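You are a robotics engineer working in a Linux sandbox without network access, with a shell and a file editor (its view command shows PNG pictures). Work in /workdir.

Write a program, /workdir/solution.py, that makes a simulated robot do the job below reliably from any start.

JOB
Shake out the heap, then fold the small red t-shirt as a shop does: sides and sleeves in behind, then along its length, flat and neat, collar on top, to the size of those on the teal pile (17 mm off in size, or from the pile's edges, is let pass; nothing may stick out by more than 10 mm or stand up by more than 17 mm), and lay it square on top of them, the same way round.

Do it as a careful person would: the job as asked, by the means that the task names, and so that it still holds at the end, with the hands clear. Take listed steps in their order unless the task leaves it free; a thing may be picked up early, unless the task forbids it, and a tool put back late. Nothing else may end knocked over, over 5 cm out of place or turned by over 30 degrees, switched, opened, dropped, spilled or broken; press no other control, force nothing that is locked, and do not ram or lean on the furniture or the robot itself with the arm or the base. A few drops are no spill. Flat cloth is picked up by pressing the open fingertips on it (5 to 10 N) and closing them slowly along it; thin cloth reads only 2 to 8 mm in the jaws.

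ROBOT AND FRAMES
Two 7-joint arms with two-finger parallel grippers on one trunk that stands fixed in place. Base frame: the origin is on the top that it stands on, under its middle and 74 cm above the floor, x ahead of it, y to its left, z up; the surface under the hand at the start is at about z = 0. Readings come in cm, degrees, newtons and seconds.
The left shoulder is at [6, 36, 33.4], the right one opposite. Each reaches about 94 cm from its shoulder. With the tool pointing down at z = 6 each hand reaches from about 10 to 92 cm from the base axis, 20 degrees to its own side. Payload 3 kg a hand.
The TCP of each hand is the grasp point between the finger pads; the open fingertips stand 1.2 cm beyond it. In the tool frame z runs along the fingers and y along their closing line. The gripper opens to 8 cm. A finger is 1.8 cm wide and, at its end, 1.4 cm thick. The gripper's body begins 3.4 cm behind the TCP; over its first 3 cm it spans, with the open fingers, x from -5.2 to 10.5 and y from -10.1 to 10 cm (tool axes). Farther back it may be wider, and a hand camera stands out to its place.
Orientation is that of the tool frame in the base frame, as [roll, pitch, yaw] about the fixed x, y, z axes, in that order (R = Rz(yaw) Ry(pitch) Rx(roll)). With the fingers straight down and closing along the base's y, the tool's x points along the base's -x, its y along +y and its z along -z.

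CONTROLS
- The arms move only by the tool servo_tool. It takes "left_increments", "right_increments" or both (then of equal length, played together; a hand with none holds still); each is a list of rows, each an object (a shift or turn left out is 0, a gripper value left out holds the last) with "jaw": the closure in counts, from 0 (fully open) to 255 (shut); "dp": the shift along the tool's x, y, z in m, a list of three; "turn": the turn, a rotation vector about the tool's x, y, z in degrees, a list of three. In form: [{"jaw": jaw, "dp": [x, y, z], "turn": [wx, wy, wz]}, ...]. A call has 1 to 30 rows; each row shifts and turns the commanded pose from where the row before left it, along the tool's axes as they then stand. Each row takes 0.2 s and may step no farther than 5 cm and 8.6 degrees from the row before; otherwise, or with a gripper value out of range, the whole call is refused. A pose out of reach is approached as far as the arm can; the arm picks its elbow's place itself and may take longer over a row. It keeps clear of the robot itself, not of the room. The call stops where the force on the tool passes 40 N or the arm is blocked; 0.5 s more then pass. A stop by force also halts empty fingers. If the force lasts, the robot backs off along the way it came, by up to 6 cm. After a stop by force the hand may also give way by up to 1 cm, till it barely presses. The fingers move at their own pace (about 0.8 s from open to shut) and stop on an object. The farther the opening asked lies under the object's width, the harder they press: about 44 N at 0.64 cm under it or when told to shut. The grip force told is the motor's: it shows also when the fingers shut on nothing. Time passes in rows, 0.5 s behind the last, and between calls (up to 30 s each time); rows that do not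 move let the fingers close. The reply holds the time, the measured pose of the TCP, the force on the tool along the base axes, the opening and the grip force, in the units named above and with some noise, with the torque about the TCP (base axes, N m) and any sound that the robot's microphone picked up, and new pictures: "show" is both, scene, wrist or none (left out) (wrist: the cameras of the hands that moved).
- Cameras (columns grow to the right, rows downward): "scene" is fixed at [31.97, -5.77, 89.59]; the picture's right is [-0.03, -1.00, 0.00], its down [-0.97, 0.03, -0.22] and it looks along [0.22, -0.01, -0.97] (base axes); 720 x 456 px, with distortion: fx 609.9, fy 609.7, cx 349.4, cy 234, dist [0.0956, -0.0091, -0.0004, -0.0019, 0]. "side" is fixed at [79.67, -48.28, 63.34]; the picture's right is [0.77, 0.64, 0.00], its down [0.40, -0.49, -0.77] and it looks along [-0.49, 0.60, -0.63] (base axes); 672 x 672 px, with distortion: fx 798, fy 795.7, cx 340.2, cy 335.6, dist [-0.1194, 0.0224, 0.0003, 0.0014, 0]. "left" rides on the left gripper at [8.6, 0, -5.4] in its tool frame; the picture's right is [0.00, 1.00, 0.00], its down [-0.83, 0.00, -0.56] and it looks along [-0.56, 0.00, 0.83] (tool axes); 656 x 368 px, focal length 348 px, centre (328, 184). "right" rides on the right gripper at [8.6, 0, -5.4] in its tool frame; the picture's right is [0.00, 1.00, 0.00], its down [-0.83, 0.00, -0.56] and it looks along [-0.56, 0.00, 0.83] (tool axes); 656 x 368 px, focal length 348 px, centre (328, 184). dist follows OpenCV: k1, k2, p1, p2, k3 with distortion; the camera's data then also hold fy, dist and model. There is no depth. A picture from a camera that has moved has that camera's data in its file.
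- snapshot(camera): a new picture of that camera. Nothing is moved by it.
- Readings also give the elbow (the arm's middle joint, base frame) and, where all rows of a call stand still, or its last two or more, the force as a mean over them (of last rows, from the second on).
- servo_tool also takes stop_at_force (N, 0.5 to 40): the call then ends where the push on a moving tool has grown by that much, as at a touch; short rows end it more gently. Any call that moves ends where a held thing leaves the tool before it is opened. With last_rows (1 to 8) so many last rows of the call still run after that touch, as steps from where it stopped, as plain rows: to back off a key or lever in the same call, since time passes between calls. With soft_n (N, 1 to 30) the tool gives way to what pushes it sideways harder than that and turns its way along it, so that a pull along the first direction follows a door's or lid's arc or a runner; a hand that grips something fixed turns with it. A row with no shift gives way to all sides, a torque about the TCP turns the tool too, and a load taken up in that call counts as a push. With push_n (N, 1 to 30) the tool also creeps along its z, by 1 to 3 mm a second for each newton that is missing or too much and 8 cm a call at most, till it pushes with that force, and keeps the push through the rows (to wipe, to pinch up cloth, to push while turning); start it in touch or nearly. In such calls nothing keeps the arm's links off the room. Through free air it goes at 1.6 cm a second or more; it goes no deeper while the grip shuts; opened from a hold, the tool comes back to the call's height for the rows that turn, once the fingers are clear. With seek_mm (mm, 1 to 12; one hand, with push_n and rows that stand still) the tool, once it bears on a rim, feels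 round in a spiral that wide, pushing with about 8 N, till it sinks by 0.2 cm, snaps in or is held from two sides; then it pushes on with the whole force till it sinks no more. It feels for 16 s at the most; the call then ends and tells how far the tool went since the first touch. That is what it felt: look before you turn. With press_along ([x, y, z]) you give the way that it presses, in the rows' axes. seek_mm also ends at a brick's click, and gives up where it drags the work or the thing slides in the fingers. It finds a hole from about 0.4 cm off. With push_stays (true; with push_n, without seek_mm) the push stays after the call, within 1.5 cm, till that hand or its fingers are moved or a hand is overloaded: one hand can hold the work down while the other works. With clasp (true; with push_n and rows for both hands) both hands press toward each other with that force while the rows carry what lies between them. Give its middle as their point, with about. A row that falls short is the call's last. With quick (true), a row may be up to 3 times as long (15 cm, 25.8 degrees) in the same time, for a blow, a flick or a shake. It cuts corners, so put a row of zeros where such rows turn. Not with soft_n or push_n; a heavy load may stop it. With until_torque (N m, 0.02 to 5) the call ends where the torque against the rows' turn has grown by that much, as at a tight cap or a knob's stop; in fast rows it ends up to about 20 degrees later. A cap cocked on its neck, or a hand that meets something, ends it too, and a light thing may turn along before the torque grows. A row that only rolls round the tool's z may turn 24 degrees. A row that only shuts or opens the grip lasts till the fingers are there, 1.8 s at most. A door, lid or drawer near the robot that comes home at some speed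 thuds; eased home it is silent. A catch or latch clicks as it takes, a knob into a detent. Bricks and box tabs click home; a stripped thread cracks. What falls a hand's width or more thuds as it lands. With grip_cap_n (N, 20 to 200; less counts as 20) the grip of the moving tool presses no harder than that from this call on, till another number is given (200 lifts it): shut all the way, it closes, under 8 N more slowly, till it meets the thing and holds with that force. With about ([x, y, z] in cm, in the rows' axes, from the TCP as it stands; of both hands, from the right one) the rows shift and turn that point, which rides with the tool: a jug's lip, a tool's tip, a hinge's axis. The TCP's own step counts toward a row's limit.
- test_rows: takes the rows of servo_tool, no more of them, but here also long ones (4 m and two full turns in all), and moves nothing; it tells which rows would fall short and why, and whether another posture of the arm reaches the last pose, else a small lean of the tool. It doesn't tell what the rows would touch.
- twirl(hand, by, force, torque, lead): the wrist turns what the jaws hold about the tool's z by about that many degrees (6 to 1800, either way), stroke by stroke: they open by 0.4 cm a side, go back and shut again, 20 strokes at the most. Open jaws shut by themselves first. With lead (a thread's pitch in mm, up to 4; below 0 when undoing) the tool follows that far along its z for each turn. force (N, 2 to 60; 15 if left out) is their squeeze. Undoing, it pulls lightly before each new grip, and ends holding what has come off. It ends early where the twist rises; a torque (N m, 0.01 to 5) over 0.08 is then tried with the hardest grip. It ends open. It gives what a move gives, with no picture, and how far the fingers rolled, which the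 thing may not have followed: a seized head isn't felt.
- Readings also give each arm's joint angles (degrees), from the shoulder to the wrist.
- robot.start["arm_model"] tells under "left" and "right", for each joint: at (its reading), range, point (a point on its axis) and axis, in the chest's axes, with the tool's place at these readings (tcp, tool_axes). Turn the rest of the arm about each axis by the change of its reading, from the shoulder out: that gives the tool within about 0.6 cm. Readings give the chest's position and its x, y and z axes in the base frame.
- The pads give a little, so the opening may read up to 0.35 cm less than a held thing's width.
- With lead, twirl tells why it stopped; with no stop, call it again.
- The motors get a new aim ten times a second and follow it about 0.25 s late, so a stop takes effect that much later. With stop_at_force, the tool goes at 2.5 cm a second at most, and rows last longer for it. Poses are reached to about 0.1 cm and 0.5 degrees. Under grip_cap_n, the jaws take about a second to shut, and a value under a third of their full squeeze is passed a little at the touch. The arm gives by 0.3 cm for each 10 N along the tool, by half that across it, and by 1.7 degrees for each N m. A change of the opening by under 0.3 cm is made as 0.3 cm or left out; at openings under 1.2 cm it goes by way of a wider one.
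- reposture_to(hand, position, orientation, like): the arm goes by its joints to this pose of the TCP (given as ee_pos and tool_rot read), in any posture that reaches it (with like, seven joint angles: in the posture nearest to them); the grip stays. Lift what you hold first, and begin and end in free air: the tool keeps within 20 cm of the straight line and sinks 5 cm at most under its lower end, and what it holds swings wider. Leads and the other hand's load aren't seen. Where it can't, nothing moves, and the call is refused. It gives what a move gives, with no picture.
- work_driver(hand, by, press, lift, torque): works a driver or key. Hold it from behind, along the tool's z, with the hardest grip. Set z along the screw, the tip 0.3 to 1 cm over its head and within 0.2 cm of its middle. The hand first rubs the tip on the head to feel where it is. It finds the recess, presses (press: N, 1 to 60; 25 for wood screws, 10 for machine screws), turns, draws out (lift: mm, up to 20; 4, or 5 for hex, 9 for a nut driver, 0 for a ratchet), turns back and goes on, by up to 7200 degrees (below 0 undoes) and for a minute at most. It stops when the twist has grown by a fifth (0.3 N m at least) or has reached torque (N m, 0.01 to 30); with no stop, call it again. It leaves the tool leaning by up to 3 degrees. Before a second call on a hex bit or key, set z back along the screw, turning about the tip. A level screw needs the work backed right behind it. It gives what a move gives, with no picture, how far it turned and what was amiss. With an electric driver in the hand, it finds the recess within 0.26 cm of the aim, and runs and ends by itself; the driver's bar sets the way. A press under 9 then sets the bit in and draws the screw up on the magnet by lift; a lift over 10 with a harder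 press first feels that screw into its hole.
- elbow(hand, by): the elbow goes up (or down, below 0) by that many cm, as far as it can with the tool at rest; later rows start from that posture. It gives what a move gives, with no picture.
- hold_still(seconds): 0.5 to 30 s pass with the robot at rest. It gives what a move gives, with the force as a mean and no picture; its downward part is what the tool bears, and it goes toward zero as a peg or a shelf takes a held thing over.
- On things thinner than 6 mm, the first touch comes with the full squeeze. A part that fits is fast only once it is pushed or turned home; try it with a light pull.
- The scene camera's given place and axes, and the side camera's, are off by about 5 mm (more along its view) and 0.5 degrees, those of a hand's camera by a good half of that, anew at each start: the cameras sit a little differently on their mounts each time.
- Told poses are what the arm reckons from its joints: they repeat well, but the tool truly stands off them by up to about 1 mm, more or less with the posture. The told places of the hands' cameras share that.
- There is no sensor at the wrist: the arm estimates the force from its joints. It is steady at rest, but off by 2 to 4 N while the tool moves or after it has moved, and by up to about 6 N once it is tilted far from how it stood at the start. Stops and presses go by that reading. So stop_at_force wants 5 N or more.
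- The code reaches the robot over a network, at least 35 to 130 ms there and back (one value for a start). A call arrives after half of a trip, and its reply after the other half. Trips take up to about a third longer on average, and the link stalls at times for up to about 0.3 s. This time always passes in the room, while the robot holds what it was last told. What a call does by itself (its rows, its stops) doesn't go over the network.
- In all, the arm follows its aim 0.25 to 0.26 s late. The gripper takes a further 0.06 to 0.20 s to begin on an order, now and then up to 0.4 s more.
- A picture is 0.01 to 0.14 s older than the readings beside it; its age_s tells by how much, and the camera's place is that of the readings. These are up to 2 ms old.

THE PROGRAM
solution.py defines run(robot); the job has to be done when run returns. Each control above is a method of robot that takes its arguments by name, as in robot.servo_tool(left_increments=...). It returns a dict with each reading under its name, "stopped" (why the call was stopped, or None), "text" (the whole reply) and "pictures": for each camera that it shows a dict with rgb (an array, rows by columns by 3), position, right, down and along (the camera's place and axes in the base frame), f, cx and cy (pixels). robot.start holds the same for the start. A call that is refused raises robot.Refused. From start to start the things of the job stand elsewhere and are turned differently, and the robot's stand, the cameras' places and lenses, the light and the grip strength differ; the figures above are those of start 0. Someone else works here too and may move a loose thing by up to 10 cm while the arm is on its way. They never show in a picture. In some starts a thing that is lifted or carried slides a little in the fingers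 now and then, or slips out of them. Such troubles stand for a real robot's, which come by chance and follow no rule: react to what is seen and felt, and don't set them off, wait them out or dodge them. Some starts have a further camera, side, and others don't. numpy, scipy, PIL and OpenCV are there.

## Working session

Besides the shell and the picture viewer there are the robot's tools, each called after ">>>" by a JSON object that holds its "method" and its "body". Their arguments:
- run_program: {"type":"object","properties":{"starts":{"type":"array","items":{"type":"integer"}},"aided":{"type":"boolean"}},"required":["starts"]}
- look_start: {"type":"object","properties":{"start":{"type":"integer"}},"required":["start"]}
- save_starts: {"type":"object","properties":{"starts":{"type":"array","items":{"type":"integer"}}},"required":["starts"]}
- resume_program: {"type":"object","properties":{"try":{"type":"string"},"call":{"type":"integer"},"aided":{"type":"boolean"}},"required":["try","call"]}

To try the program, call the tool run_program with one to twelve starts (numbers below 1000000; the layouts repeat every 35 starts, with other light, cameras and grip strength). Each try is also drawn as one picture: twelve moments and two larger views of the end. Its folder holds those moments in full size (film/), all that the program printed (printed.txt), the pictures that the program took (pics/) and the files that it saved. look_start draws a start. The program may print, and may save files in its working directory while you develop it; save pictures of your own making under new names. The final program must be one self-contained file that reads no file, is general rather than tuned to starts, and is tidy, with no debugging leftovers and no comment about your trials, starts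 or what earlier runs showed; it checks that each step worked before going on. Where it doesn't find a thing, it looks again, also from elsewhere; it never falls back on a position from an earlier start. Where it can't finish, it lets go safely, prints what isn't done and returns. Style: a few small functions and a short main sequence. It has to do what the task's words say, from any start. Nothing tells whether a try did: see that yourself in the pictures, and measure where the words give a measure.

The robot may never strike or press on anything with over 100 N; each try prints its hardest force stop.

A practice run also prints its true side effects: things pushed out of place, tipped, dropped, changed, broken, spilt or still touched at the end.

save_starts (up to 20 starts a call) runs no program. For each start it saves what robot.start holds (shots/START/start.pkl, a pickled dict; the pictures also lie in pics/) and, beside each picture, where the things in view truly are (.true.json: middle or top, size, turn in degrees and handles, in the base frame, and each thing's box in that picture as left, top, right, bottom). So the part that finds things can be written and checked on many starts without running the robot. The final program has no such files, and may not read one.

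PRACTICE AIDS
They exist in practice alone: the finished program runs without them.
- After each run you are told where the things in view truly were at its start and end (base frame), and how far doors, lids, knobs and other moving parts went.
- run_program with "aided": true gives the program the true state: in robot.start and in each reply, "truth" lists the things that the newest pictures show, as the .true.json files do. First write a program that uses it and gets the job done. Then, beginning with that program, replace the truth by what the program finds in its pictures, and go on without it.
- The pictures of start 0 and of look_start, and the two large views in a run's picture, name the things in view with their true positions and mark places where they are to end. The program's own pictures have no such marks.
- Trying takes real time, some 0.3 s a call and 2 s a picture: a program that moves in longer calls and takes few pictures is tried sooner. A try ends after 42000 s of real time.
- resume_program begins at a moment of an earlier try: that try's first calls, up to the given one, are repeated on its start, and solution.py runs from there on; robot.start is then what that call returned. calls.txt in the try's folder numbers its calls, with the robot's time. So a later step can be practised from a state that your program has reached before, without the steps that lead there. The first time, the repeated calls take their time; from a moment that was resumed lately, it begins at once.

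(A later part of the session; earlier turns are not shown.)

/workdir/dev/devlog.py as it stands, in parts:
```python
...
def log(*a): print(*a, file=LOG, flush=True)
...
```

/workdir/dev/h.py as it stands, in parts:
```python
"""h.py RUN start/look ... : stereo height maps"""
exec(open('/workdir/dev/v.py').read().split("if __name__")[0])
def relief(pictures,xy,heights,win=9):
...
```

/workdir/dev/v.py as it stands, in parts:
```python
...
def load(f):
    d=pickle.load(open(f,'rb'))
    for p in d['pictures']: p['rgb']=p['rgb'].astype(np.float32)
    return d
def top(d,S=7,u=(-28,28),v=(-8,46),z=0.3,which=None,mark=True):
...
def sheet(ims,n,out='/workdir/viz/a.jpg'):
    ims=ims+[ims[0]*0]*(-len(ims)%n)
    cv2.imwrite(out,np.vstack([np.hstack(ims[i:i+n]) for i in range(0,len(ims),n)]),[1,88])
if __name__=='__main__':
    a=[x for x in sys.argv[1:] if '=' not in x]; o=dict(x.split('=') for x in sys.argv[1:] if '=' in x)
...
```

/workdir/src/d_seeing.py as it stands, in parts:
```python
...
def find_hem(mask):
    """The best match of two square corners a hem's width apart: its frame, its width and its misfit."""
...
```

View /workdir/viz/a.jpg

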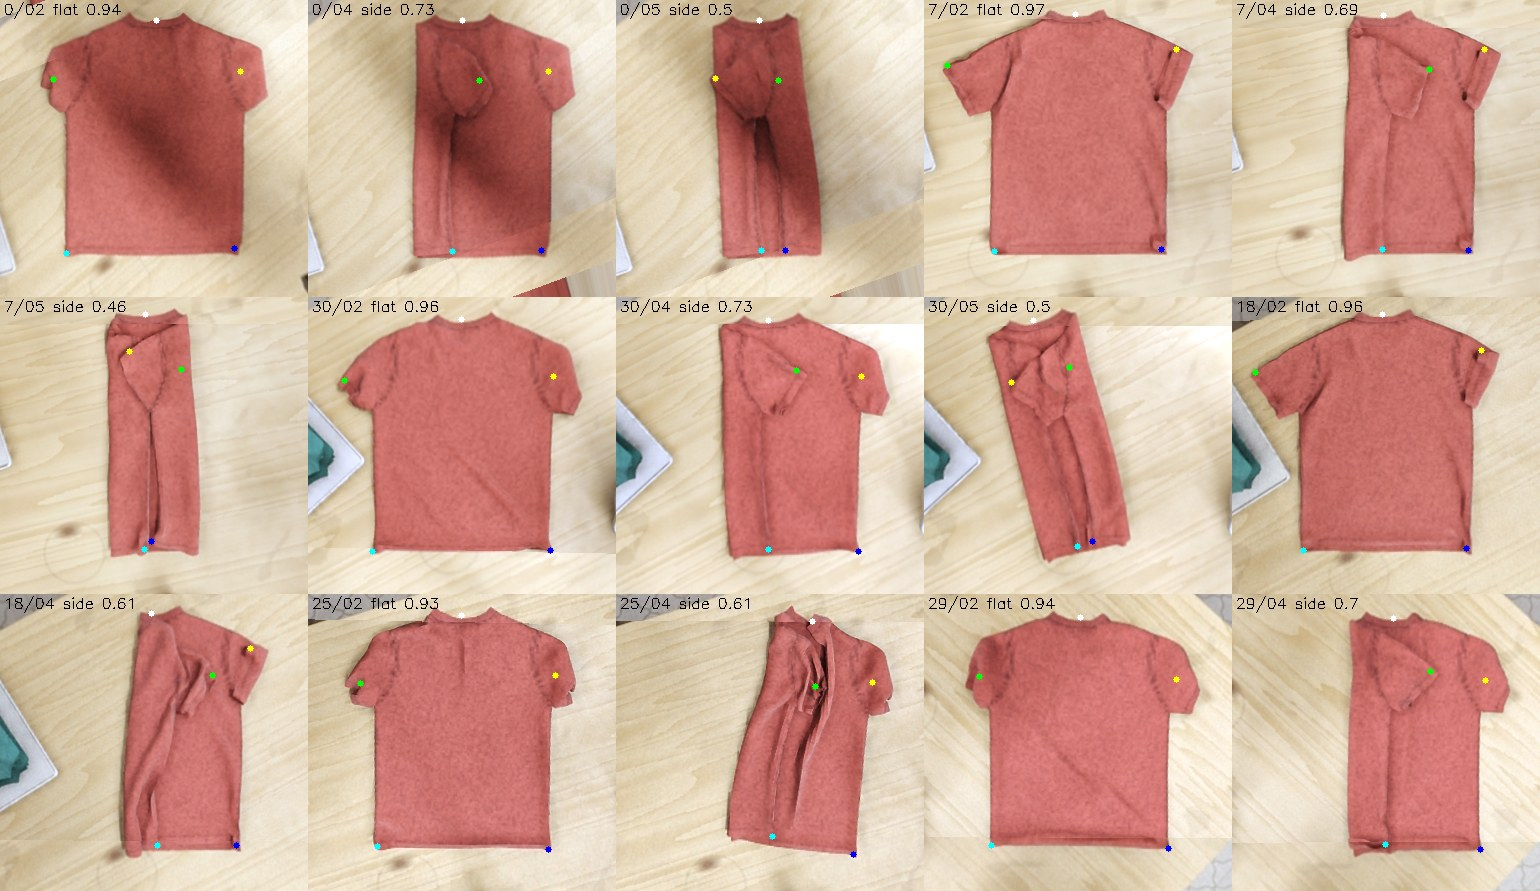

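```bash
cd /workdir; cat > dev/l.sh <<'E'
#!/bin/sh
# l.sh RUN start from to [J]
awk -v a=$3 -v b=$4 '/^#/{n=substr($1,2)+0; if(n>=a&&n<=b)print}' /workdir/runs/$1_start$2/log.txt | sed -e 's/real [0-9]* //; s/, /,/g; s/\.0\([],]\)/\1/g; s/-0\([],]\)/0\1/g; s/None //; s/\[\] //' -e "s/\['hand','position','orientation','like'\] 0 //" | if [ -z "$5" ]; then sed 's/ J .*//'; else cat; fi
E
chmod +x dev/l.sh; for s in 29 18; do echo == $s; dev/l.sh 017 $s 74 82; done; echo == 25; dev/l.sh 017 25 76 84;  echo == 1; dev/l.sh 017 1 74 82
```

```text
== 29
#74 clk 148.3 l [29.7,13.7,16,-129.8,-3.4,9.3] F[2.2,1,-0.2] g3.95 r [13.1,-13.5,16,50.2,-19,-23] F[-0.5,0.4,-0.9] g3.96 repos
#75 clk 149.7 l [28.8,12.1,1,-129.7,-0.2,0.1] F[2.1,1.6,1.4] g3.25 r [14,-11.9,1,50.3,-13,-15.6] F[-0.6,1.3,0.2] g3.16 4 servo
#76 clk 152.7 l [30,11.1,0.5,-129.8,0.1,-0.1] F[0.3,2.5,6.6] g0.29 r [15.1,-13.1,0.5,50.2,-12.9,-15.2] F[-3.1,2.1,15.9] g0.25 ['push_n'] 12 servo
#77 clk 156.9 l [43.2,0.2,0.9,-129.8,0,0] F[1.1,0.1,2.4] g0.29 r [24.1,-20.3,1.1,50.1,-17,-20.2] F[0,-0.5,3.9] g0.25 18 servo
#78 clk 159.3 l [46.1,-2.3,9,-129.7,0,0] F[2.8,0.4,-0.1] g2.39 r [26.9,-22.7,9.1,50.2,-16.7,-19.8] F[0.8,-0.8,-1.4] g2.45 9 servo
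#79 clk 160.5 l [39.4,6.2,8,-129.8,0.2,-0.1] F[1.7,-1.2,0.5] g0.0 r [25.7,-18.8,10,50.1,-12.9,-15.7] F[-0.6,-1,-0.7] g0.0 3 servo
#80 clk 165.7 l [49.9,-4,9.9,-129.9,-0.3,0.1] F[0.6,0,0.3] g0.0 r [27.1,-20.2,10,50.1,-12.7,-15.2] F[-1,0.4,-0.1] g0.0 23 servo
#81 clk 166.7 l [50.9,-0.1,18,-129.9,-0.3,0] F[1.9,0.2,-0.6] g0.0 r [28.3,-16.4,18.1,50.1,-12.6,-15.2] F[-2.2,1,-1.4] g0.0 2 servo
#82 clk 169.9 l [38.1,63,32,-45.2,-0.1,-0.1] F[3.9,0.8,0.3] g0.0 r [28.3,-16.4,18.1,50.1,-12.7,-15.2] F[0.1,0,-0.1] g0.0 repos
== 18
#74 clk 159.6 l [50.9,10.3,16,-161.7,-9.3,-3.1] F[-0.4,0.2,0.4] g4.03 r [25.1,-7.3,16,18.4,0.1,-0.2] F[-0.9,-1,0.7] g3.96 repos
#75 clk 161.2 l [50.9,10.3,1,-161.7,-9.4,-3.1] F[-1,-0.5,-0.3] g3.22 r [25.1,-7.2,1,18.3,0,0.1] F[0,-0.5,0.6] g3.15 4 servo
#76 clk 164.2 l [51.4,8.7,0.4,-161.5,-9.3,-3] F[-2.3,2.4,7.8] g0.22 r [25.6,-8.7,0.3,18.2,0.3,0.1] F[0.5,1.6,7.4] g0.22 ['push_n'] 12 servo
#77 clk 169.3 l [59.2,-15.4,1,-161.8,-0.2,-0.2] F[-0.4,0.6,1.2] g0.22 r [29.1,-19.1,1,18.5,-9.8,-3.1] F[-0.3,0.4,1.1] g0.22 23 servo
#78 clk 171.9 l [60.3,-18.9,8.9,-161.8,-0.2,-0.2] F[-0.7,0.2,0.3] g2.37 r [30.3,-22.8,9,18.5,-9.8,-3.1] F[-0.3,0.4,0.3] g2.37 9 servo
#79 clk 174.1 l [56.5,-4.8,8,-161.8,0,0] F[-1,-0.1,0.2] g0.0 r [31.5,-18.8,10,18.4,-9.4,-2.9] F[-1.5,-0.9,-0.4] g0.0 4 servo
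#80 clk 179.4 l [60.1,-18.9,10,-161.8,0,0] F[-0.7,0.2,-0.9] g0.0 r [32.3,-20.7,10,18.3,-9.2,-3.4] F[0.1,1,0.6] g0.0 24 servo
#81 clk 181.2 l [59.3,-15,18,-161.8,0,0] F[-0.2,0.6,-1.3] g0.0 r [31.6,-16.8,18,18.2,-9.3,-3.3] F[1,0.8,-1] g0.0 2 servo
#82 clk 184.1 l [45.5,21.6,31.9,-44.9,-0.1,-0.1] F[-0.4,0,0.1] g0.0 r [31.6,-16.8,18,18.2,-9.3,-3.3] F[0.8,0.8,-0.9] g0.0 repos
== 25
#76 clk 160.2 l [25.2,13.4,16,-29.1,-4.5,12.3] F[1,0.2,-1.3] g3.94 r [54.7,3,16,151,0.2,-0.1] F[-0.8,-1.2,1] g3.98 repos
#77 clk 161.8 l [26.5,13.1,1,-28.8,-4.2,2.7] F[-0.2,-1.3,-1.6] g3.26 r [53.5,3.6,1,151,-0.2,0.1] F[-0.8,-0.4,3.7] g3.17 4 servo
#78 clk 164.8 l [25.6,11.6,0.4,-28.9,-4.5,2.5] F[1.1,0.3,3.8] g0.23 r [52.8,2.2,0.5,151.1,0,0.1] F[-0.4,2.4,6.9] g0.45 ['push_n'] 12 servo
#79 clk 169.5 l [19.4,0.3,1,-29,-0.1,0] F[1.5,-0.7,-1.7] g0.23 r [43.6,-14.2,1,151,-0.1,0] F[-1.5,-0.5,2.1] g0.43 17 servo
#80 clk 171.8 l [17.5,-2.9,9,-29.1,-0.1,0] F[-0.2,-1.5,-1.4] g2.47 r [41.7,-17.6,8.9,151,0,0] F[-1.3,-0.4,1.9] g2.45 9 servo
#81 clk 173.0 l [22.2,0,10,-28.7,0.2,0] F[1.4,-1.4,-0.9] g0.0 r [49.4,-8.7,8,151,-0.2,-0.1] F[-0.9,-0.5,0.4] g0.0 3 servo
#82 clk 178.3 l [21.2,-1.8,10,-29.1,0,0] F[1.3,0.1,-0.7] g0.0 r [41.2,-21,10,151,-0.1,0] F[-1.3,-0.5,1.5] g0.0 24 servo
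#83 clk 180.1 l [24,1.1,18,-29.1,0,0.1] F[0.7,0.4,-1.8] g0.0 r [44.1,-18.2,18,151,-0.1,0] F[-2.2,-0.1,1] g0.0 2 servo
#84 clk 181.8 l [24,1.1,18,-29.1,0,0.1] F[0.7,0.4,-1.7] g0.0 r [45.7,-15.3,49.9,150.9,7.1,-3.9] F[-0.2,-0.1,0.9] g0.0 repos
== 1
#74 clk 157.6 l [29.8,12,16,-26.5,0.1,0] F[0.9,1.8,-1.8] g4.01 r [60.7,3.6,16,153.6,-0.3,-0.1] F[-1.1,0.2,0.2] g3.94 repos
#75 clk 159.2 l [31.7,11.4,1,-26.5,-0.2,0.1] F[-0.8,1.1,-3.5] g3.2 r [58.9,4.1,1.1,153.5,0.2,0.2] F[1.7,1.5,0.4] g3.23 4 servo
#76 clk 162.2 l [31,10,0.3,-26.3,0,-0.1] F[-2.4,1.9,5.9] g0.14 r [58.3,2.8,0.4,153.5,0.5,0.1] F[0.2,1.6,6.7] g0.27 ['push_n'] 12 servo
#77 clk 166.2 l [27,2,1,-26.8,-0.1,0] F[2.5,1.3,-0.8] g0.14 r [49.6,-14.2,1,153.5,-0.3,0.1] F[-1,-0.9,1.3] g0.27 17 servo
#78 clk 168.6 l [25.3,-1.4,8.9,-26.7,-0.1,0] F[-0.8,0.2,-2.6] g2.45 r [47.8,-17.6,8.9,153.5,-0.3,0.1] F[0.7,-1.1,0.4] g2.45 9 servo
#79 clk 169.9 l [28.7,-1.2,10.1,-26.4,0.2,0.2] F[-1.9,-0.9,-1.4] g0.0 r [56.1,-8.6,8,153.3,0,-0.3] F[-1.8,-0.2,0.6] g0.0 3 servo
#80 clk 175.3 l [27.8,-2.8,10,-26.4,-0.2,0] F[-0.2,-0.2,-0.6] g0.0 r [48.8,-21.3,9.9,153.8,-0.1,0.2] F[-1.2,1,-1.5] g0.0 24 servo
#81 clk 177.1 l [29,0.9,18,-26.4,-0.2,0] F[-0.8,-1.7,-2.8] g0.0 r [50,-17.6,17.9,153.7,0,0.2] F[-0.2,-0.2,2.1] g0.0 2 servo
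#82 clk 179.6 l [29,0.9,18,-26.4,-0.1,0] F[-0.7,-1.9,-3.1] g0.0 r [52.8,-15.3,49.8,153.4,6.9,-3.4] F[-2.1,-1.7,-0.2] g0.0 repos
```

```bash
cd /workdir; for s in 5 24 16 4; do echo == $s; grep '^#' runs/017_start$s/log.txt | tail -3 | sed -e 's/real [0-9]* //; s/, /,/g; s/\.0\([],]\)/\1/g'; grep -A3 TROUBLE runs/017_start$s/log.txt | cut -c1-420 | head -2; done
```

```text
== 5
#88 clk 195.8 l [12.1,-15.5,16,-38.2,-9.2,-3.8] F[-0.6,2.5,1.2] g0.0 r [32.6,-40.8,16,141.8,-18.8,14.9] F[2.4,2.3,0.4] g0.0 None ['hand','position','orientation','like'] 0 repos J [75,8,6,135,15,35,31] [-18,-18,2,162,11,58,-166] E [8,23,63] [4,-35,66]
#89 clk 197.2 l [12,-15.5,1.1,-37.8,-0.3,-0] F[-2.3,0.7,1.7] g3.19 r [32.6,-40.9,1,142.3,-11.2,8.3] F[1.8,1.1,-0.1] g3.19 None [] 4 servo J [85,30,-2,131,3,19,43] [-15,12,5,167,21,15,-172] E [8,13,57] [20,-39,63]
#90 clk 199.9 l [12.9,-14.4,0.4,-37.7,-0,0.1] F[-2.5,1.3,2.6] g0.24 r [33.5,-39.6,0.4,142.2,-11,8.3] F[-1.1,1.8,22.2] g0.19 stopped in row 11 (right hand): the force on the tool passed ['push_n'] 12 servo J [85,30,-2,133,3,17,42] [-14,14,7,165,22,14,-171] E [8,13,57] [21,-39,62]
TROUBLE the fingers did not get hold of the cloth clock: 199.9
left_ee_pos: [12.94, -14.45, 1.6]
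== 24
#88 clk 200.8 l [12.9,-10.5,16,-42.5,-3.9,3.4] F[0.5,-0.9,-0.7] g0.0 r [31.1,-37.3,16,137.5,-22.2,20.2] F[0.8,-0.5,-2.9] g0.0 None ['hand','position','orientation','like'] 0 repos J [77,4,4,140,5,41,35] [-16,-18,4,163,17,63,-162] E [8,26,64] [4,-35,66]
#89 clk 203.1 l [12.8,-10.4,1,-42.5,-3.4,3.5] F[-0.9,-0.9,0.1] g3.2 r [31.1,-37.3,1,137.7,-14.6,13.5] F[1,-0.3,-0.1] g3.2 None [] 4 servo J [79,26,2,138,6,20,33] [-12,12,8,167,32,20,-174] E [10,15,58] [20,-38,63]
#90 clk 205.8 l [13.7,-9.6,0.3,-42.5,-3.4,3.1] F[-0.6,-1.7,1.2] g0.23 r [31.9,-36.2,0.5,137.4,-14.4,13.5] F[0.3,-2.8,12.8] g0.2 stopped in row 11 (right hand): the force on the tool passed ['push_n'] 12 servo J [78,27,2,139,6,18,32] [-12,14,10,165,34,19,-173] E [10,15,58] [21,-38,62]
TROUBLE the fingers did not get hold of the cloth clock: 205.8
left_ee_pos: [13.81, -9.71, 1.54]
== 16
#86 clk 163.0 l [24.3,-6.1,16,-73.5,0.2,0.2] F[1.2,-0.8,1.9] g3.97 r [33.8,-37.8,16,106.4,-13.8,15.8] F[0.4,1,2.1] g3.97 None ['hand','position','orientation','like'] 0 repos J [44,1,22,145,-1,35,-6] [-38,-23,29,164,28,57,-138] E [10,28,65] [4,-29,65]
#87 clk 164.3 l [25.1,-9.1,1,-73.2,-0.3,-0.1] F[1,0.8,1.2] g3.17 r [32.9,-34.9,1,107,-4.2,13.9] F[-0.1,-0.3,1.1] g3.17 None [] 4 servo J [51,28,13,136,-20,17,8] [-31,15,35,167,56,7,-160] E [18,18,57] [21,-39,62]
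#88 clk 167.0 l [26.5,-8.9,0.4,-72.9,-0,-0.3] F[-0.5,0.1,4.6] g0.15 r [34.1,-34.3,0.5,107,-4,13.7] F[-1.1,0.7,3.2] g0.19 stopped in row 11 (right hand): the force on the tool passed ['push_n'] 12 servo J [50,30,12,135,-21,16,8] [-29,17,33,165,54,6,-158] E [19,18,57] [22,-40,62]
TROUBLE the fingers did not get hold of the cloth clock: 167.0
left_ee_pos: [26.55, -8.91, 1.62]
== 4
#10 clk 10.1 l [42,20,46.9,-0,-44.7,0.1] F[-0.8,2.4,-1.1] g8.01 r [42,-20,47,0,-44.9,0.1] F[-0.2,-1.3,-2.4] g8.01 None ['hand','position','orientation','like'] 0 repos J [23,0,-7,97,14,126,20] [20,0,-4,97,14,126,20] E [14,34,65] [14,-34,65]
#13 clk 13.8 l [42,20,46.9,-0,-44.7,0.1] F[-0.9,3.1,-1.3] g8.01 r [42.3,-57,32,44.7,-0.1,0.1] F[2.3,0.8,-0.1] g8.01 None ['hand','position','orientation','like'] 0 repos J [23,0,-7,97,14,126,20] [-29,-22,-1,142,0,60,-74] E [14,34,65] [2,-34,66]
#14 clk 16.9 l [17.5,12.3,40.1,12.9,-10.6,8.9] F[-0.4,4.4,-0.9] g8.01 r [42.3,-57,32,45.2,-0.1,0.1] F[0.8,-0.1,-0.7] g8.01 stopped (left hand): the arm was blocked (upper arm on somet ['hand','position','orientation','like'] 0 repos J [59,-45,1,145,5,94,72] [-29,-22,-1,142,0,60,-75] E [-3,50,62] [2,-34,66]
TROUBLE a move was cut short: stopped (left hand): the arm was blocked (upper arm on something outside); the commanded pose is now the measured one clock: 16.9
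left_ee_pos: [17.7, 12.14, 41.23]
```

```bash
cd /workdir; grep -A22 TROUBLE runs/017_start16/log.txt | cut -c1-700 | grep -iE 'stop|sound|torque|row'; python - <<'E'
import re,glob,pickle,numpy as np
s=pickle.load(open(glob.glob('shots/*/start.pkl')[0],'rb'))
print([j['range'] for j in s['arm_model']['right']['joints']] if 'joints' in s['arm_model']['right'] else s['arm_model']['right'])
rows=[]
for f in glob.glob('runs/017_*/log.txt'):
    for l in open(f):
        if l.startswith('#') and 'push_n' in l:
            P=[eval(x) for x in re.findall(r' [lr] (\[[^\]]*\])',l)]; F=[eval(x) for x in re.findall(r' F(\[[^\]]*\])',l)]; G=re.findall(r' g([0-9.]+)',l)
            J=[eval(x) for x in re.findall(r'\[[^\]]*\]',l.split(' J ')[1])]
            for h in (0,1): rows.append((round(np.hypot(*P[h][4:])),J[h][3],J[h][5],J[h][6],P[h][2],F[h][2],float(G[h]),f[14:-8],l.split()[0],h,'stop' in l))
for r in sorted(rows):
    if r[0]>8 or r[1]>158 or r[5]>11: print(r)
print(len(rows))
E
```

```text
left_ft_torque: [0.05, -0.16, -0.05]
right_ft_torque: [-0.24, -0.1, -0.09]
stops so far: 1, the hardest at 50 N
stopped in row 11 (right hand): the force on the tool passed its limit at 50 N (the readings are from after the stop); the commanded pose is now the measured one
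{'at': [20.41, -6.06, 5.8, 122.36, 0.6, 63.69, 25.79], 'range': [[-164.0, 164.0], [-99.0, 99.0], [-164.0, 164.0], [6.0, 174.0], [-164.0, 164.0], [-33.0, 179.0], [-209.0, 119.0]], 'point': [[6.0, -36.0, 0.0], [6.0, -36.0, 0.0], [2.88, -37.16, 31.43], [10.24, -33.54, 32.29], [44.45, -16.84, 22.65], [44.45, -16.84, 22.65], [52.37, -13.01, 11.95]], 'axis': [[0.0, 0.0, 1.0], [-0.3487, 0.9372, 0.0], [-0.0989, -0.0368, 0.9944], [-0.441, 0.8974, -0.0107], [0.8064, 0.391, -0.4436], [-0.4369, 0.8995, -0.0013], [0.0002, -0.0013, -1.0]], 'slides': [False, False, False, False, False, False, False], 'tcp': [52.37, -13.02, 1.95], 'tool_axes': [[-1.0, -0.0019, -0.0002], [-0.0019, 1.0, -0.0013], [0.0002, -0.0013, -1.0]]}
(0, 159, 2, -62, 0.3, 7.7, 0.27, '0', '#57', 1, False)
(0, 160, 1, 74, 0.3, 7.4, 0.22, '18', '#76', 1, False)
(0, 161, 0, -55, 0.3, 3.4, 0.24, '30', '#56', 1, False)
(0, 162, 0, -82, 0.5, 6.6, 0.29, '29', '#76', 0, False)
(0, 164, -3, -126, 0.3, 10.0, 0.5, '0', '#93', 1, False)
(1, 156, 3, 31, 0.3, 14.1, 0.2, '24', '#76', 0, False)
(2, 161, -4, 34, 0.5, 7.6, 0.41, '1', '#104', 1, False)
(5, 161, 9, -17, 0.4, 3.8, 0.23, '25', '#78', 0, False)
(10, 93, 43, -126, 0.4, 6.3, 0.19, '7', '#76', 1, False)
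(10, 105, 36, -123, 0.4, 7.2, 0.19, '5', '#76', 1, False)
(10, 114, 32, -125, 0.4, 8.0, 0.27, '30', '#77', 1, False)
(10, 124, 30, -141, 0.4, 7.8, 0.22, '18', '#76', 0, False)
(10, 131, 20, -64, 0.3, 7.4, 0.2, '0', '#57', 0, False)
(12, 97, 32, -97, 0.4, 7.5, 0.34, '3', '#33', 1, False)
(12, 118, 23, -61, 1.1, 7.9, 0.68, '1', '#121', 0, False)
(12, 148, 0, -103, 1.5, 7.1, 0.44, '1', '#121', 1, False)
(12, 154, -2, -106, 0.6, 6.8, 0.27, '1', '#104', 0, False)
(13, 129, 15, -93, 0.4, 7.1, 0.25, '25', '#33', 1, False)
(14, 110, 14, 38, 0.6, 6.1, 0.36, '5', '#33', 0, False)
(14, 113, 36, 52, 0.4, 5.6, 0.38, '3', '#90', 1, False)
(14, 117, 30, -61, 0.5, 7.6, 0.42, '24', '#56', 0, False)
(14, 143, 27, -168, 0.5, 5.1, 0.4, '3', '#90', 0, False)
(14, 165, 6, -158, 0.5, 3.2, 0.19, '16', '#88', 1, True)
(14, 165, 14, -171, 0.4, 22.2, 0.19, '5', '#90', 1, True)
(14, 166, 11, 31, 0.4, 4.9, 0.24, '7', '#76', 0, False)
(16, 122, 12, 78, 0.6, 6.7, 0.52, '18', '#33', 0, False)
(16, 124, 11, 77, 0.5, 6.9, 0.3, '16', '#33', 1, False)
(20, 165, 19, -173, 0.5, 12.8, 0.2, '24', '#90', 1, True)
(20, 167, 20, 20, 0.5, 15.9, 0.25, '29', '#76', 1, False)
(20, 168, 19, -175, 0.7, 5.0, 0.39, '30', '#91', 1, False)
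(26, 121, 5, -104, 0.4, 5.2, 0.14, '5', '#33', 1, False)
82
```

```bash
cd /workdir; python dev/v.py 017 1 5 24 16 3 tags=flat,side,length S=5.5 n=5; cp viz/a.jpg viz/b.jpg; python dev/h.py 017 1/6 u='(-14,14)' v='(16,46)' n=2; cp viz/a.jpg viz/c.jpg;  python dev/h.py 017 1/7 u='(-14,14)' v='(-15,15)' z=4.2 n=2; python - <<'E'
import cv2,numpy as np
cv2.imwrite('/workdir/viz/a.jpg',np.hstack([cv2.imread('/workdir/viz/c.jpg'),cv2.imread('/workdir/viz/a.jpg')]))
E
ls runs/017_start16/film runs/017_start1/film
```

```text
runs/017_start1/film:
00_0s.png
01_21s.png
02_53s.png
03_74s.png
04_94s.png
05_111s.png
06_138s.png
07_166s.png
08_199s.png
09_236s.png
10_279s.png
11_326s.png

runs/017_start16/film:
00_0s.png
01_13s.png
02_35s.png
03_48s.png
04_59s.png
05_71s.png
06_94s.png
07_107s.png
08_123s.png
09_138s.png
10_155s.png
11_167s.png
```

View /workdir/viz/b.jpg

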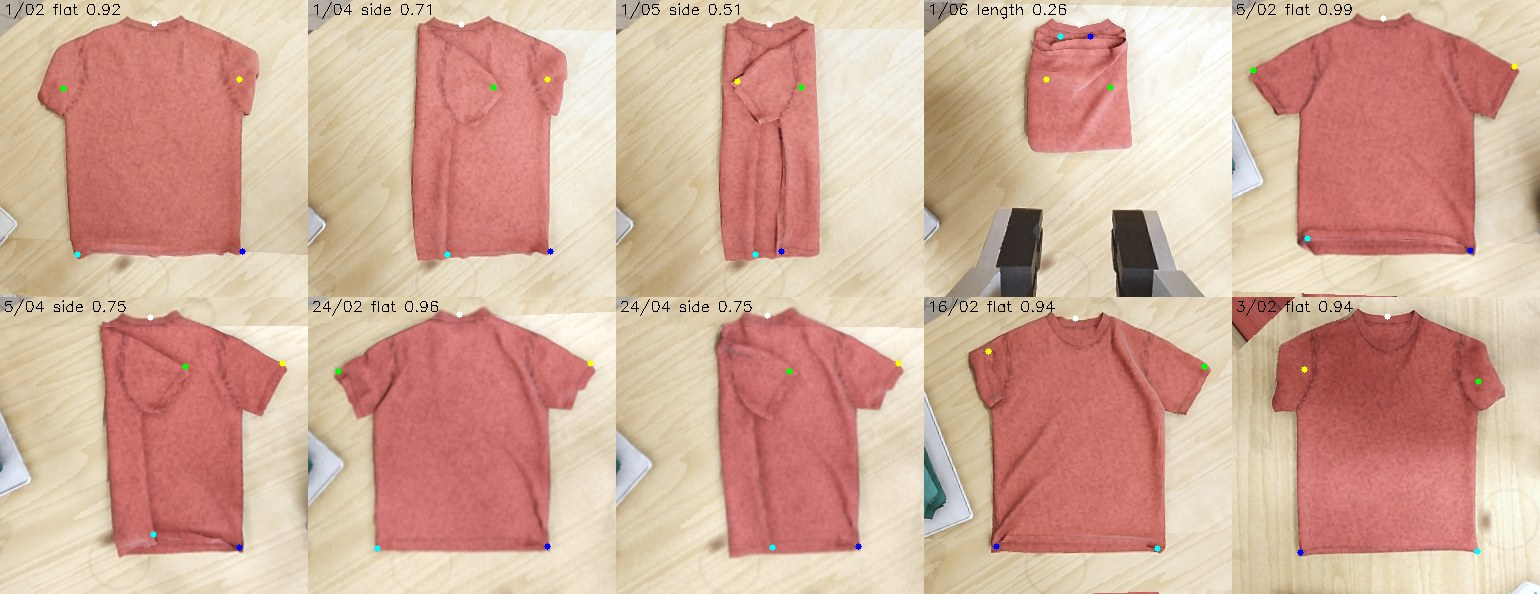

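View /workdir/viz/a.jpg

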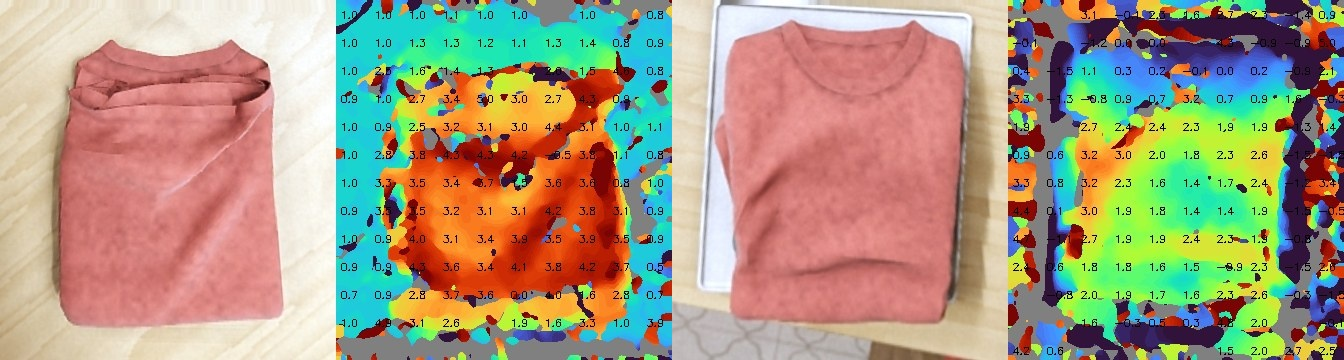

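```bash
cd /workdir; grep LOOK runs/017_start1/log.txt | tail -6 | cut -c1-620; grep LOOK runs/016_start11/log.txt | tail -3 | cut -c1-620; tail -5 runs/017_start1/printed.txt | cut -c1-600
```

```text
LOOK 3 neck call 72 {'name': 'small red t-shirt', 'centre': [43.9, -11.0, 0.5], 'corners': [[17.3, -15.6, 0.4], [47.9, -33.8, 0.8], [65.1, -2.5, 0.9], [30.1, 11.5, 1.0]], 'top_z': 3.1, 'own_corners': [[17.3, -15.6, 0.4], [30.1, 11.5, 1.0], [58.3, 0.3, 0.5], [45.5, -29.0, 0.1]], 'lies_open': 0.92, 'neck': [61.5, -19.8, 0.2]}
LOOK 4 side call 86 {'name': 'small red t-shirt', 'centre': [42.4, -13.5, 0.6], 'corners': [[17.3, -15.6, 0.4], [47.9, -33.8, 0.8], [64.6, -12.7, 1.0], [27.0, 6.3, 1.3]], 'top_z': 3.1, 'own_corners': [[17.3, -15.6, 0.4], [25.1, 1.4, 1.3], [48.5, -19.7, 1.3], [45.5, -29.0, 0.1]], 'lies_open': 0.71, 'neck': [61.4, -19.6, 0.2]}
LOOK 5 side call 100 {'name': 'small red t-shirt', 'centre': [43.7, -10.9, 0.7], 'corners': [[20.4, -9.3, 0.3], [58.0, -26.5, 0.4], [64.6, -12.6, 0.9], [27.0, 6.3, 1.3]], 'top_z': 3.0, 'own_corners': [[23.5, -3.1, 1.3], [25.1, 1.4, 1.4], [48.6, -19.7, 1.1], [54.7, -9.7, 1.5]], 'lies_open': 0.51, 'neck': [61.5, -19.6, 0.2]}
LOOK 6 length call 112 {'name': 'small red t-shirt', 'centre': [50.8, -14.5, 1.2], 'corners': [[39.0, -18.7, 2.5], [57.7, -26.4, 0.4], [64.4, -12.3, 0.9], [45.6, -2.7, 1.6]], 'top_z': 3.6, 'own_corners': [[58.7, -20.4, 0.4], [60.9, -15.5, 1.7], [48.6, -19.7, 1.0], [54.9, -9.8, 1.3]], 'lies_open': 0.26, 'neck': [61.4, -19.5, 0.2]}
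LOOK 7 pile call 130 {'name': 'small red t-shirt', 'centre': [49.2, 35.4, 6.0], 'corners': [[34.6, 39.8, 4.3], [42.0, 22.4, 5.4], [61.7, 31.7, 6.1], [55.3, 46.6, 7.4]], 'top_z': 8.7, 'own_corners': [[45.4, 26.0, 5.5], [41.4, 36.9, 5.2], [46.9, 29.7, 7.1], [42.8, 36.0, 5.5]], 'lies_open': 0.3, 'neck': [37.3, 31.1, 4.3]}
LOOK 8 slant call 134 {'name': 'small red t-shirt', 'centre': [49.2, 35.4, 6.0], 'corners': [[34.6, 39.8, 4.3], [42.0, 22.4, 5.4], [61.7, 31.7, 6.1], [55.3, 46.6, 7.4]], 'top_z': 8.7, 'own_corners': [[45.4, 26.0, 5.5], [41.4, 36.9, 5.2], [46.9, 29.7, 7.1], [42.8, 36.0, 5.5]], 'lies_open': 0.3, 'neck': [37.3, 31.1, 4.3]}
LOOK 4 length call 57 {'name': 'small red t-shirt', 'centre': [47.9, -9.3, 1.3], 'corners': [[36.2, -12.4, 1.5], [53.6, -22.3, 1.7], [61.2, -7.2, 0.5], [44.5, 2.9, 2.5]], 'top_z': 3.7, 'own_corners': [[56.3, -19.5, 0.2], [59.9, -12.2, 1.3], [47.0, -15.2, 0.5], [48.7, -4.6, 0.9]], 'lies_open': 0.26, 'neck': [56.2, -14.9, 0.2]}
LOOK 5 pile call 71 {'name': 'small red t-shirt', 'centre': [57.5, 27.6, 5.9], 'corners': [[47.4, 36.5, 5.8], [46.8, 19.0, 5.9], [67.4, 19.2, 6.3], [67.2, 36.4, 5.9]], 'top_z': 8.0, 'own_corners': [[47.6, 20.1, 5.0], [48.0, 34.3, 4.8], [53.0, 22.7, 6.9], [57.2, 31.6, 6.4]], 'lies_open': 0.28, 'neck': [47.3, 26.6, 3.9]}
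LOOK 6 slant call 75 {'name': 'small red t-shirt', 'centre': [57.5, 27.6, 5.9], 'corners': [[47.4, 36.5, 5.8], [46.8, 19.0, 5.9], [67.4, 19.2, 6.3], [67.2, 36.4, 5.9]], 'top_z': 8.0, 'own_corners': [[47.6, 20.1, 5.0], [48.0, 34.3, 4.8], [53.0, 22.7, 6.9], [57.2, 31.6, 6.4]], 'lies_open': 0.28, 'neck': [47.3, 26.6, 3.9]}
0.8 (0, 0.6) 3.8; done 134
```

```bash
cd /workdir; python - <<'E'
import cv2,pickle,numpy as np
d=pickle.load(open('runs/017_start1/look08.pkl','rb'))
ims=[np.clip(p['rgb'].astype(np.float32)*np.array([215,200,170]),0,255).astype(np.uint8)[:300,:,::-1] for p in d['pictures']]
a=np.hstack(ims)
f=[cv2.imread(x) for x in ('runs/017_start16/film/11_167s.png',__import__('glob').glob('runs/017_start5/film/11*')[0])]
print(f[0].shape)
b=np.hstack(f); b=cv2.resize(b,(a.shape[1],b.shape[0]*a.shape[1]//b.shape[1]))
cv2.imwrite('viz/a.jpg',np.vstack([a,b]))
E
```

```text
(400, 640, 3)
```

View /workdir/viz/a.jpg

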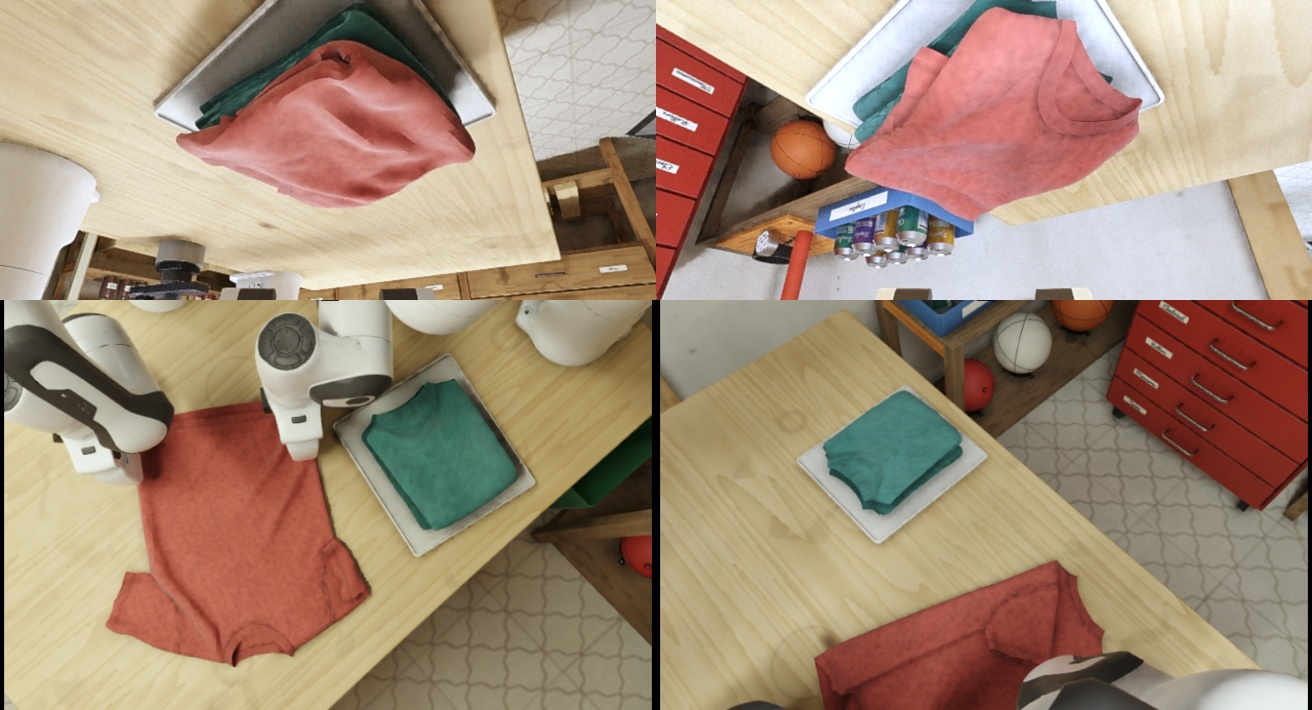

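```bash
cd /workdir; cat > dev/t14.py <<'E'
exec(open('/workdir/dev/v.py').read().split("if __name__")[0])
ims=[]
for k in (1,2):
  for s in (0,1,25,30,3,29,5,24,7,18,16):
    d=load(f'runs/017_start{s}/look{k:02d}.pkl')
    if k==1:
        hem=find_hem(d['mask'])[0]; d['frame']=tuple(hem)
    im=top(d,4.4,(-28,28),(-5,46)); cv2.putText(im,f"{s} top {d['truth']['top_z']}",(3,14),0,0.5,(0,0,0),1); ims.append(im)
  ims.append(im*0)
ims=ims[:6]+ims[12:18]+ims[6:12]+ims[18:]
sheet(ims,6)
E
python dev/t14.py
```

```text
(no output)
```

View /workdir/viz/a.jpg

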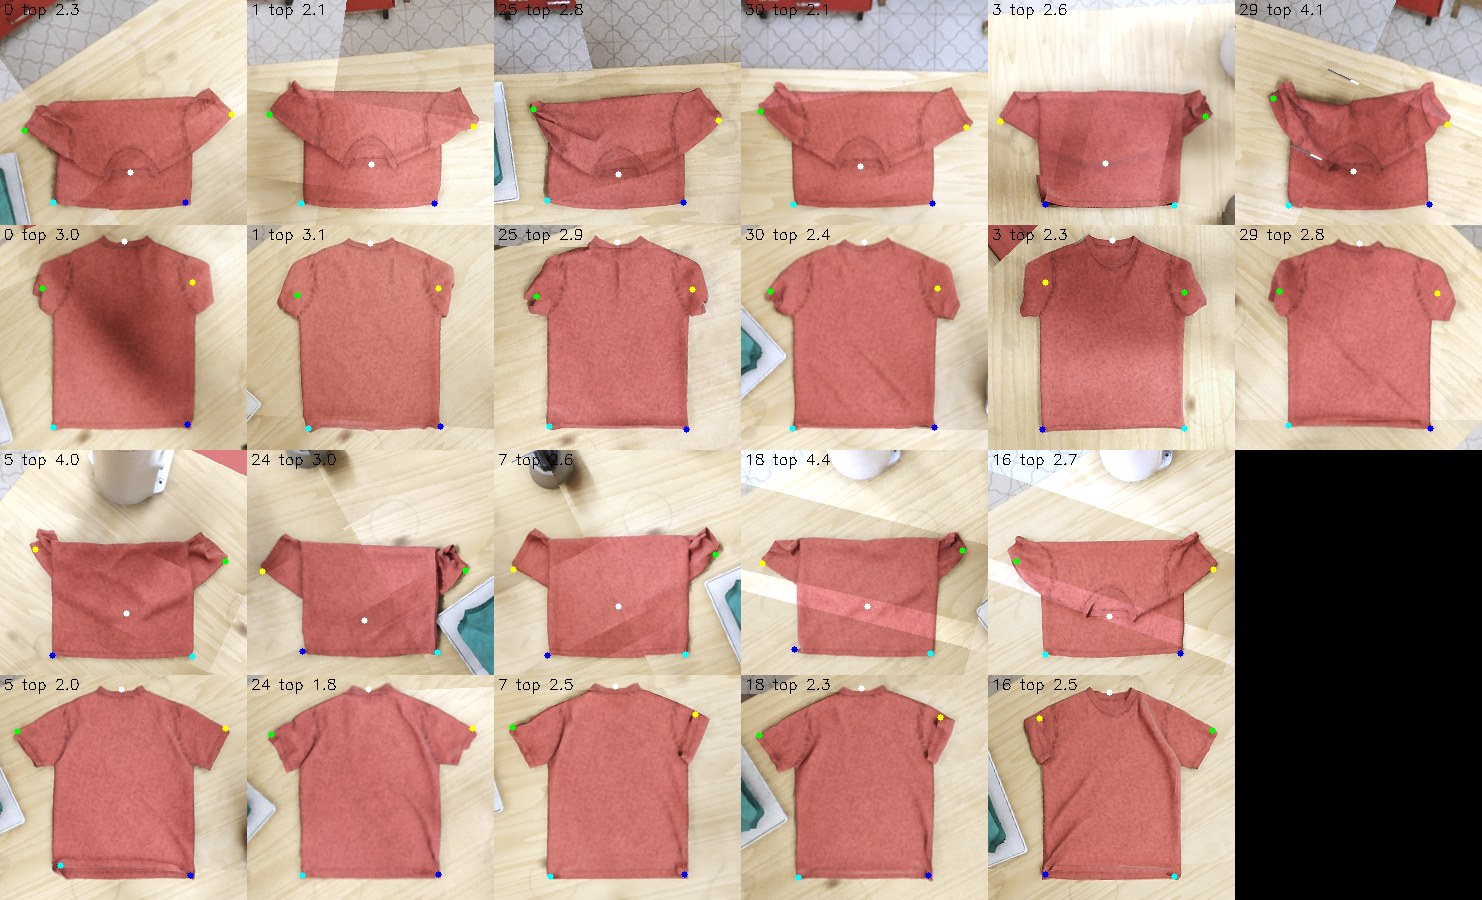

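```bash
cd /workdir; cat > dev/t15.py <<'E'
import glob,re,cv2,numpy as np,sys
run=sys.argv[1]; ims=[]
for d in sorted(glob.glob(f'runs/{run}_*')):
    q=[float(l.split()[4]) for l in open(d+'/log.txt') if l.startswith('#') and 'quick' in l]
    for t in q[1:]:
        for f in glob.glob(d+'/film/*'):
            ft=float(re.findall(r'_(\d+)s',f)[-1])
            if -11<ft-t<3.5:
                im=cv2.resize(cv2.imread(f),(480,300)); cv2.putText(im,f'{d[14:]} {ft-t:.1f}',(5,20),0,0.7,(255,255,255),2); ims.append(im)
ims=ims[:12]; ims+=[ims[0]*0]*(-len(ims)%3)
cv2.imwrite('viz/a.jpg',np.vstack([np.hstack(ims[i:i+3]) for i in range(0,len(ims),3)]))
E
python dev/t15.py 017; dev/l.sh 017 3 86 104 | cut -c1-150
```

```text
#87 clk 169.9 l [47.9,28.6,16,-166.5,-13.5,-3.1] F[0.1,-0.3,0.7] g4.0 r [42,-20,47,-0.1,-45,0.1] F[-0.4,1.3,1.6] g3.94 repos
#88 clk 172.5 l [47.9,28.6,16,-166.4,-13.5,-3.2] F[-1.2,-0.2,0.1] g4.0 r [16.2,21.1,16,13.5,-30.9,7.2] F[-0.3,0.7,-0.2] g3.94 repos
#89 clk 174.0 l [45.4,28.1,0.9,-166.6,-13.5,-3.4] F[-1.4,-0.9,-0.1] g3.19 r [18.9,21.7,1,13.2,-13.8,-3.2] F[-0.2,-0.6,0.1] g3.15 4 servo
#90 clk 176.9 l [45.7,26.4,0.5,-166.5,-13.4,-3.4] F[-1.4,0.5,5.1] g0.4 r [19,20.1,0.4,13.4,-13.5,-3.3] F[-0.6,1,5.6] g0.38 ['push_n'] 12 servo
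#91 clk 179.4 l [48,16.8,39.8,-167,-0.1,0.1] F[0.5,-1.1,-0.2] g0.39 r [21.5,10.2,39.6,13.3,-0.2,0] F[-1,-0.3,-2.6] g0.38 9 servo
#92 clk 186.1 l [24.1,-2.2,46.9,-6.5,9.5,-0.2] F[-0.6,-0.4,-0.7] g0.38 r [50.8,-4.9,47,173.4,0.1,0.1] F[-1.9,0.4,-0.7] g0.34 30 servo
#93 clk 186.9 l [23.8,-4.3,47,0.1,10,0.2] F[1,-0.7,-0.8] g0.38 r [51.2,-4.2,47,180.3,0,0.1] F[-1.4,-0.4,-0.1] g0.34 1 servo
#94 clk 188.7 l [23.9,-4.3,47,0,10,0.1] F[1.5,-1.6,0.2] g0.38 r [51.2,-4.2,47,180.2,0,0.1] F[-1,0,-0.1] g0.34 ['hand','by'] 0 elbow
#95 clk 189.9 l [22.8,-4.2,47,0.1,0.2,0.2] F[4.7,-0.4,0.6] g0.38 r [52.2,-4.2,47,180.3,-0.1,0.1] F[-3.2,0.1,-1.1] g0.34 ['stop_at_force'] 3 servo
#96 clk 192.1 l [22.8,-4.2,47,0.2,0,0] F[3.7,-1.4,0.1] g0.38 r [52.1,-4.3,47,180.3,-0.1,-0.1] F[-4.2,-0.2,-0.1] g0.34 ['quick'] 8 servo
#97 clk 197.3 l [22.9,22.8,4.1,0.4,-10.1,30.3] F[4.7,-0.6,0.4] g0.34 r [52.2,22.8,3.9,179.9,-10,-0.1] F[-3.9,0.3,-0.1] g0.34 23 servo
#98 clk 199.8 l [22.8,24.7,12,0.1,-9.8,30.3] F[0.8,-0.6,-0.8] g3.99 r [52.3,24.8,12,179.9,-10,0.1] F[-0.1,-0.3,-0.9] g3.94 9 servo
#99 clk 200.9 l [23.5,20.8,18,0,-9.7,30.3] F[1.6,-0.5,0.2] g3.99 r [53,20.9,18,179.9,-10,0.1] F[-0.5,-0.7,-0.5] g3.94 2 servo
#100 clk 203.0 l [23.5,20.8,18,0,-9.8,30.4] F[1.5,-0.7,0.1] g3.99 r [45.3,11.8,49.7,225.1,5.8,5.7] F[-1.7,-1,-1.4] g3.94 repos
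#101 clk 206.9 l [38.2,63.1,32,-44.9,-0.1,0.1] F[1.2,-1.5,-0.2] g3.99 r [45.2,11.8,49.7,225,5.7,5.7] F[-1.3,-0.8,-1.7] g3.94 repos
#103 clk 211.9 l [38.2,63,32,-44.9,-0.1,0.1] F[0.5,-1.1,-0.4] g3.99 r [29.8,-3.7,49.6,45,-5.8,-5.8] F[-0.9,0.1,-1.1] g3.94 repos
```

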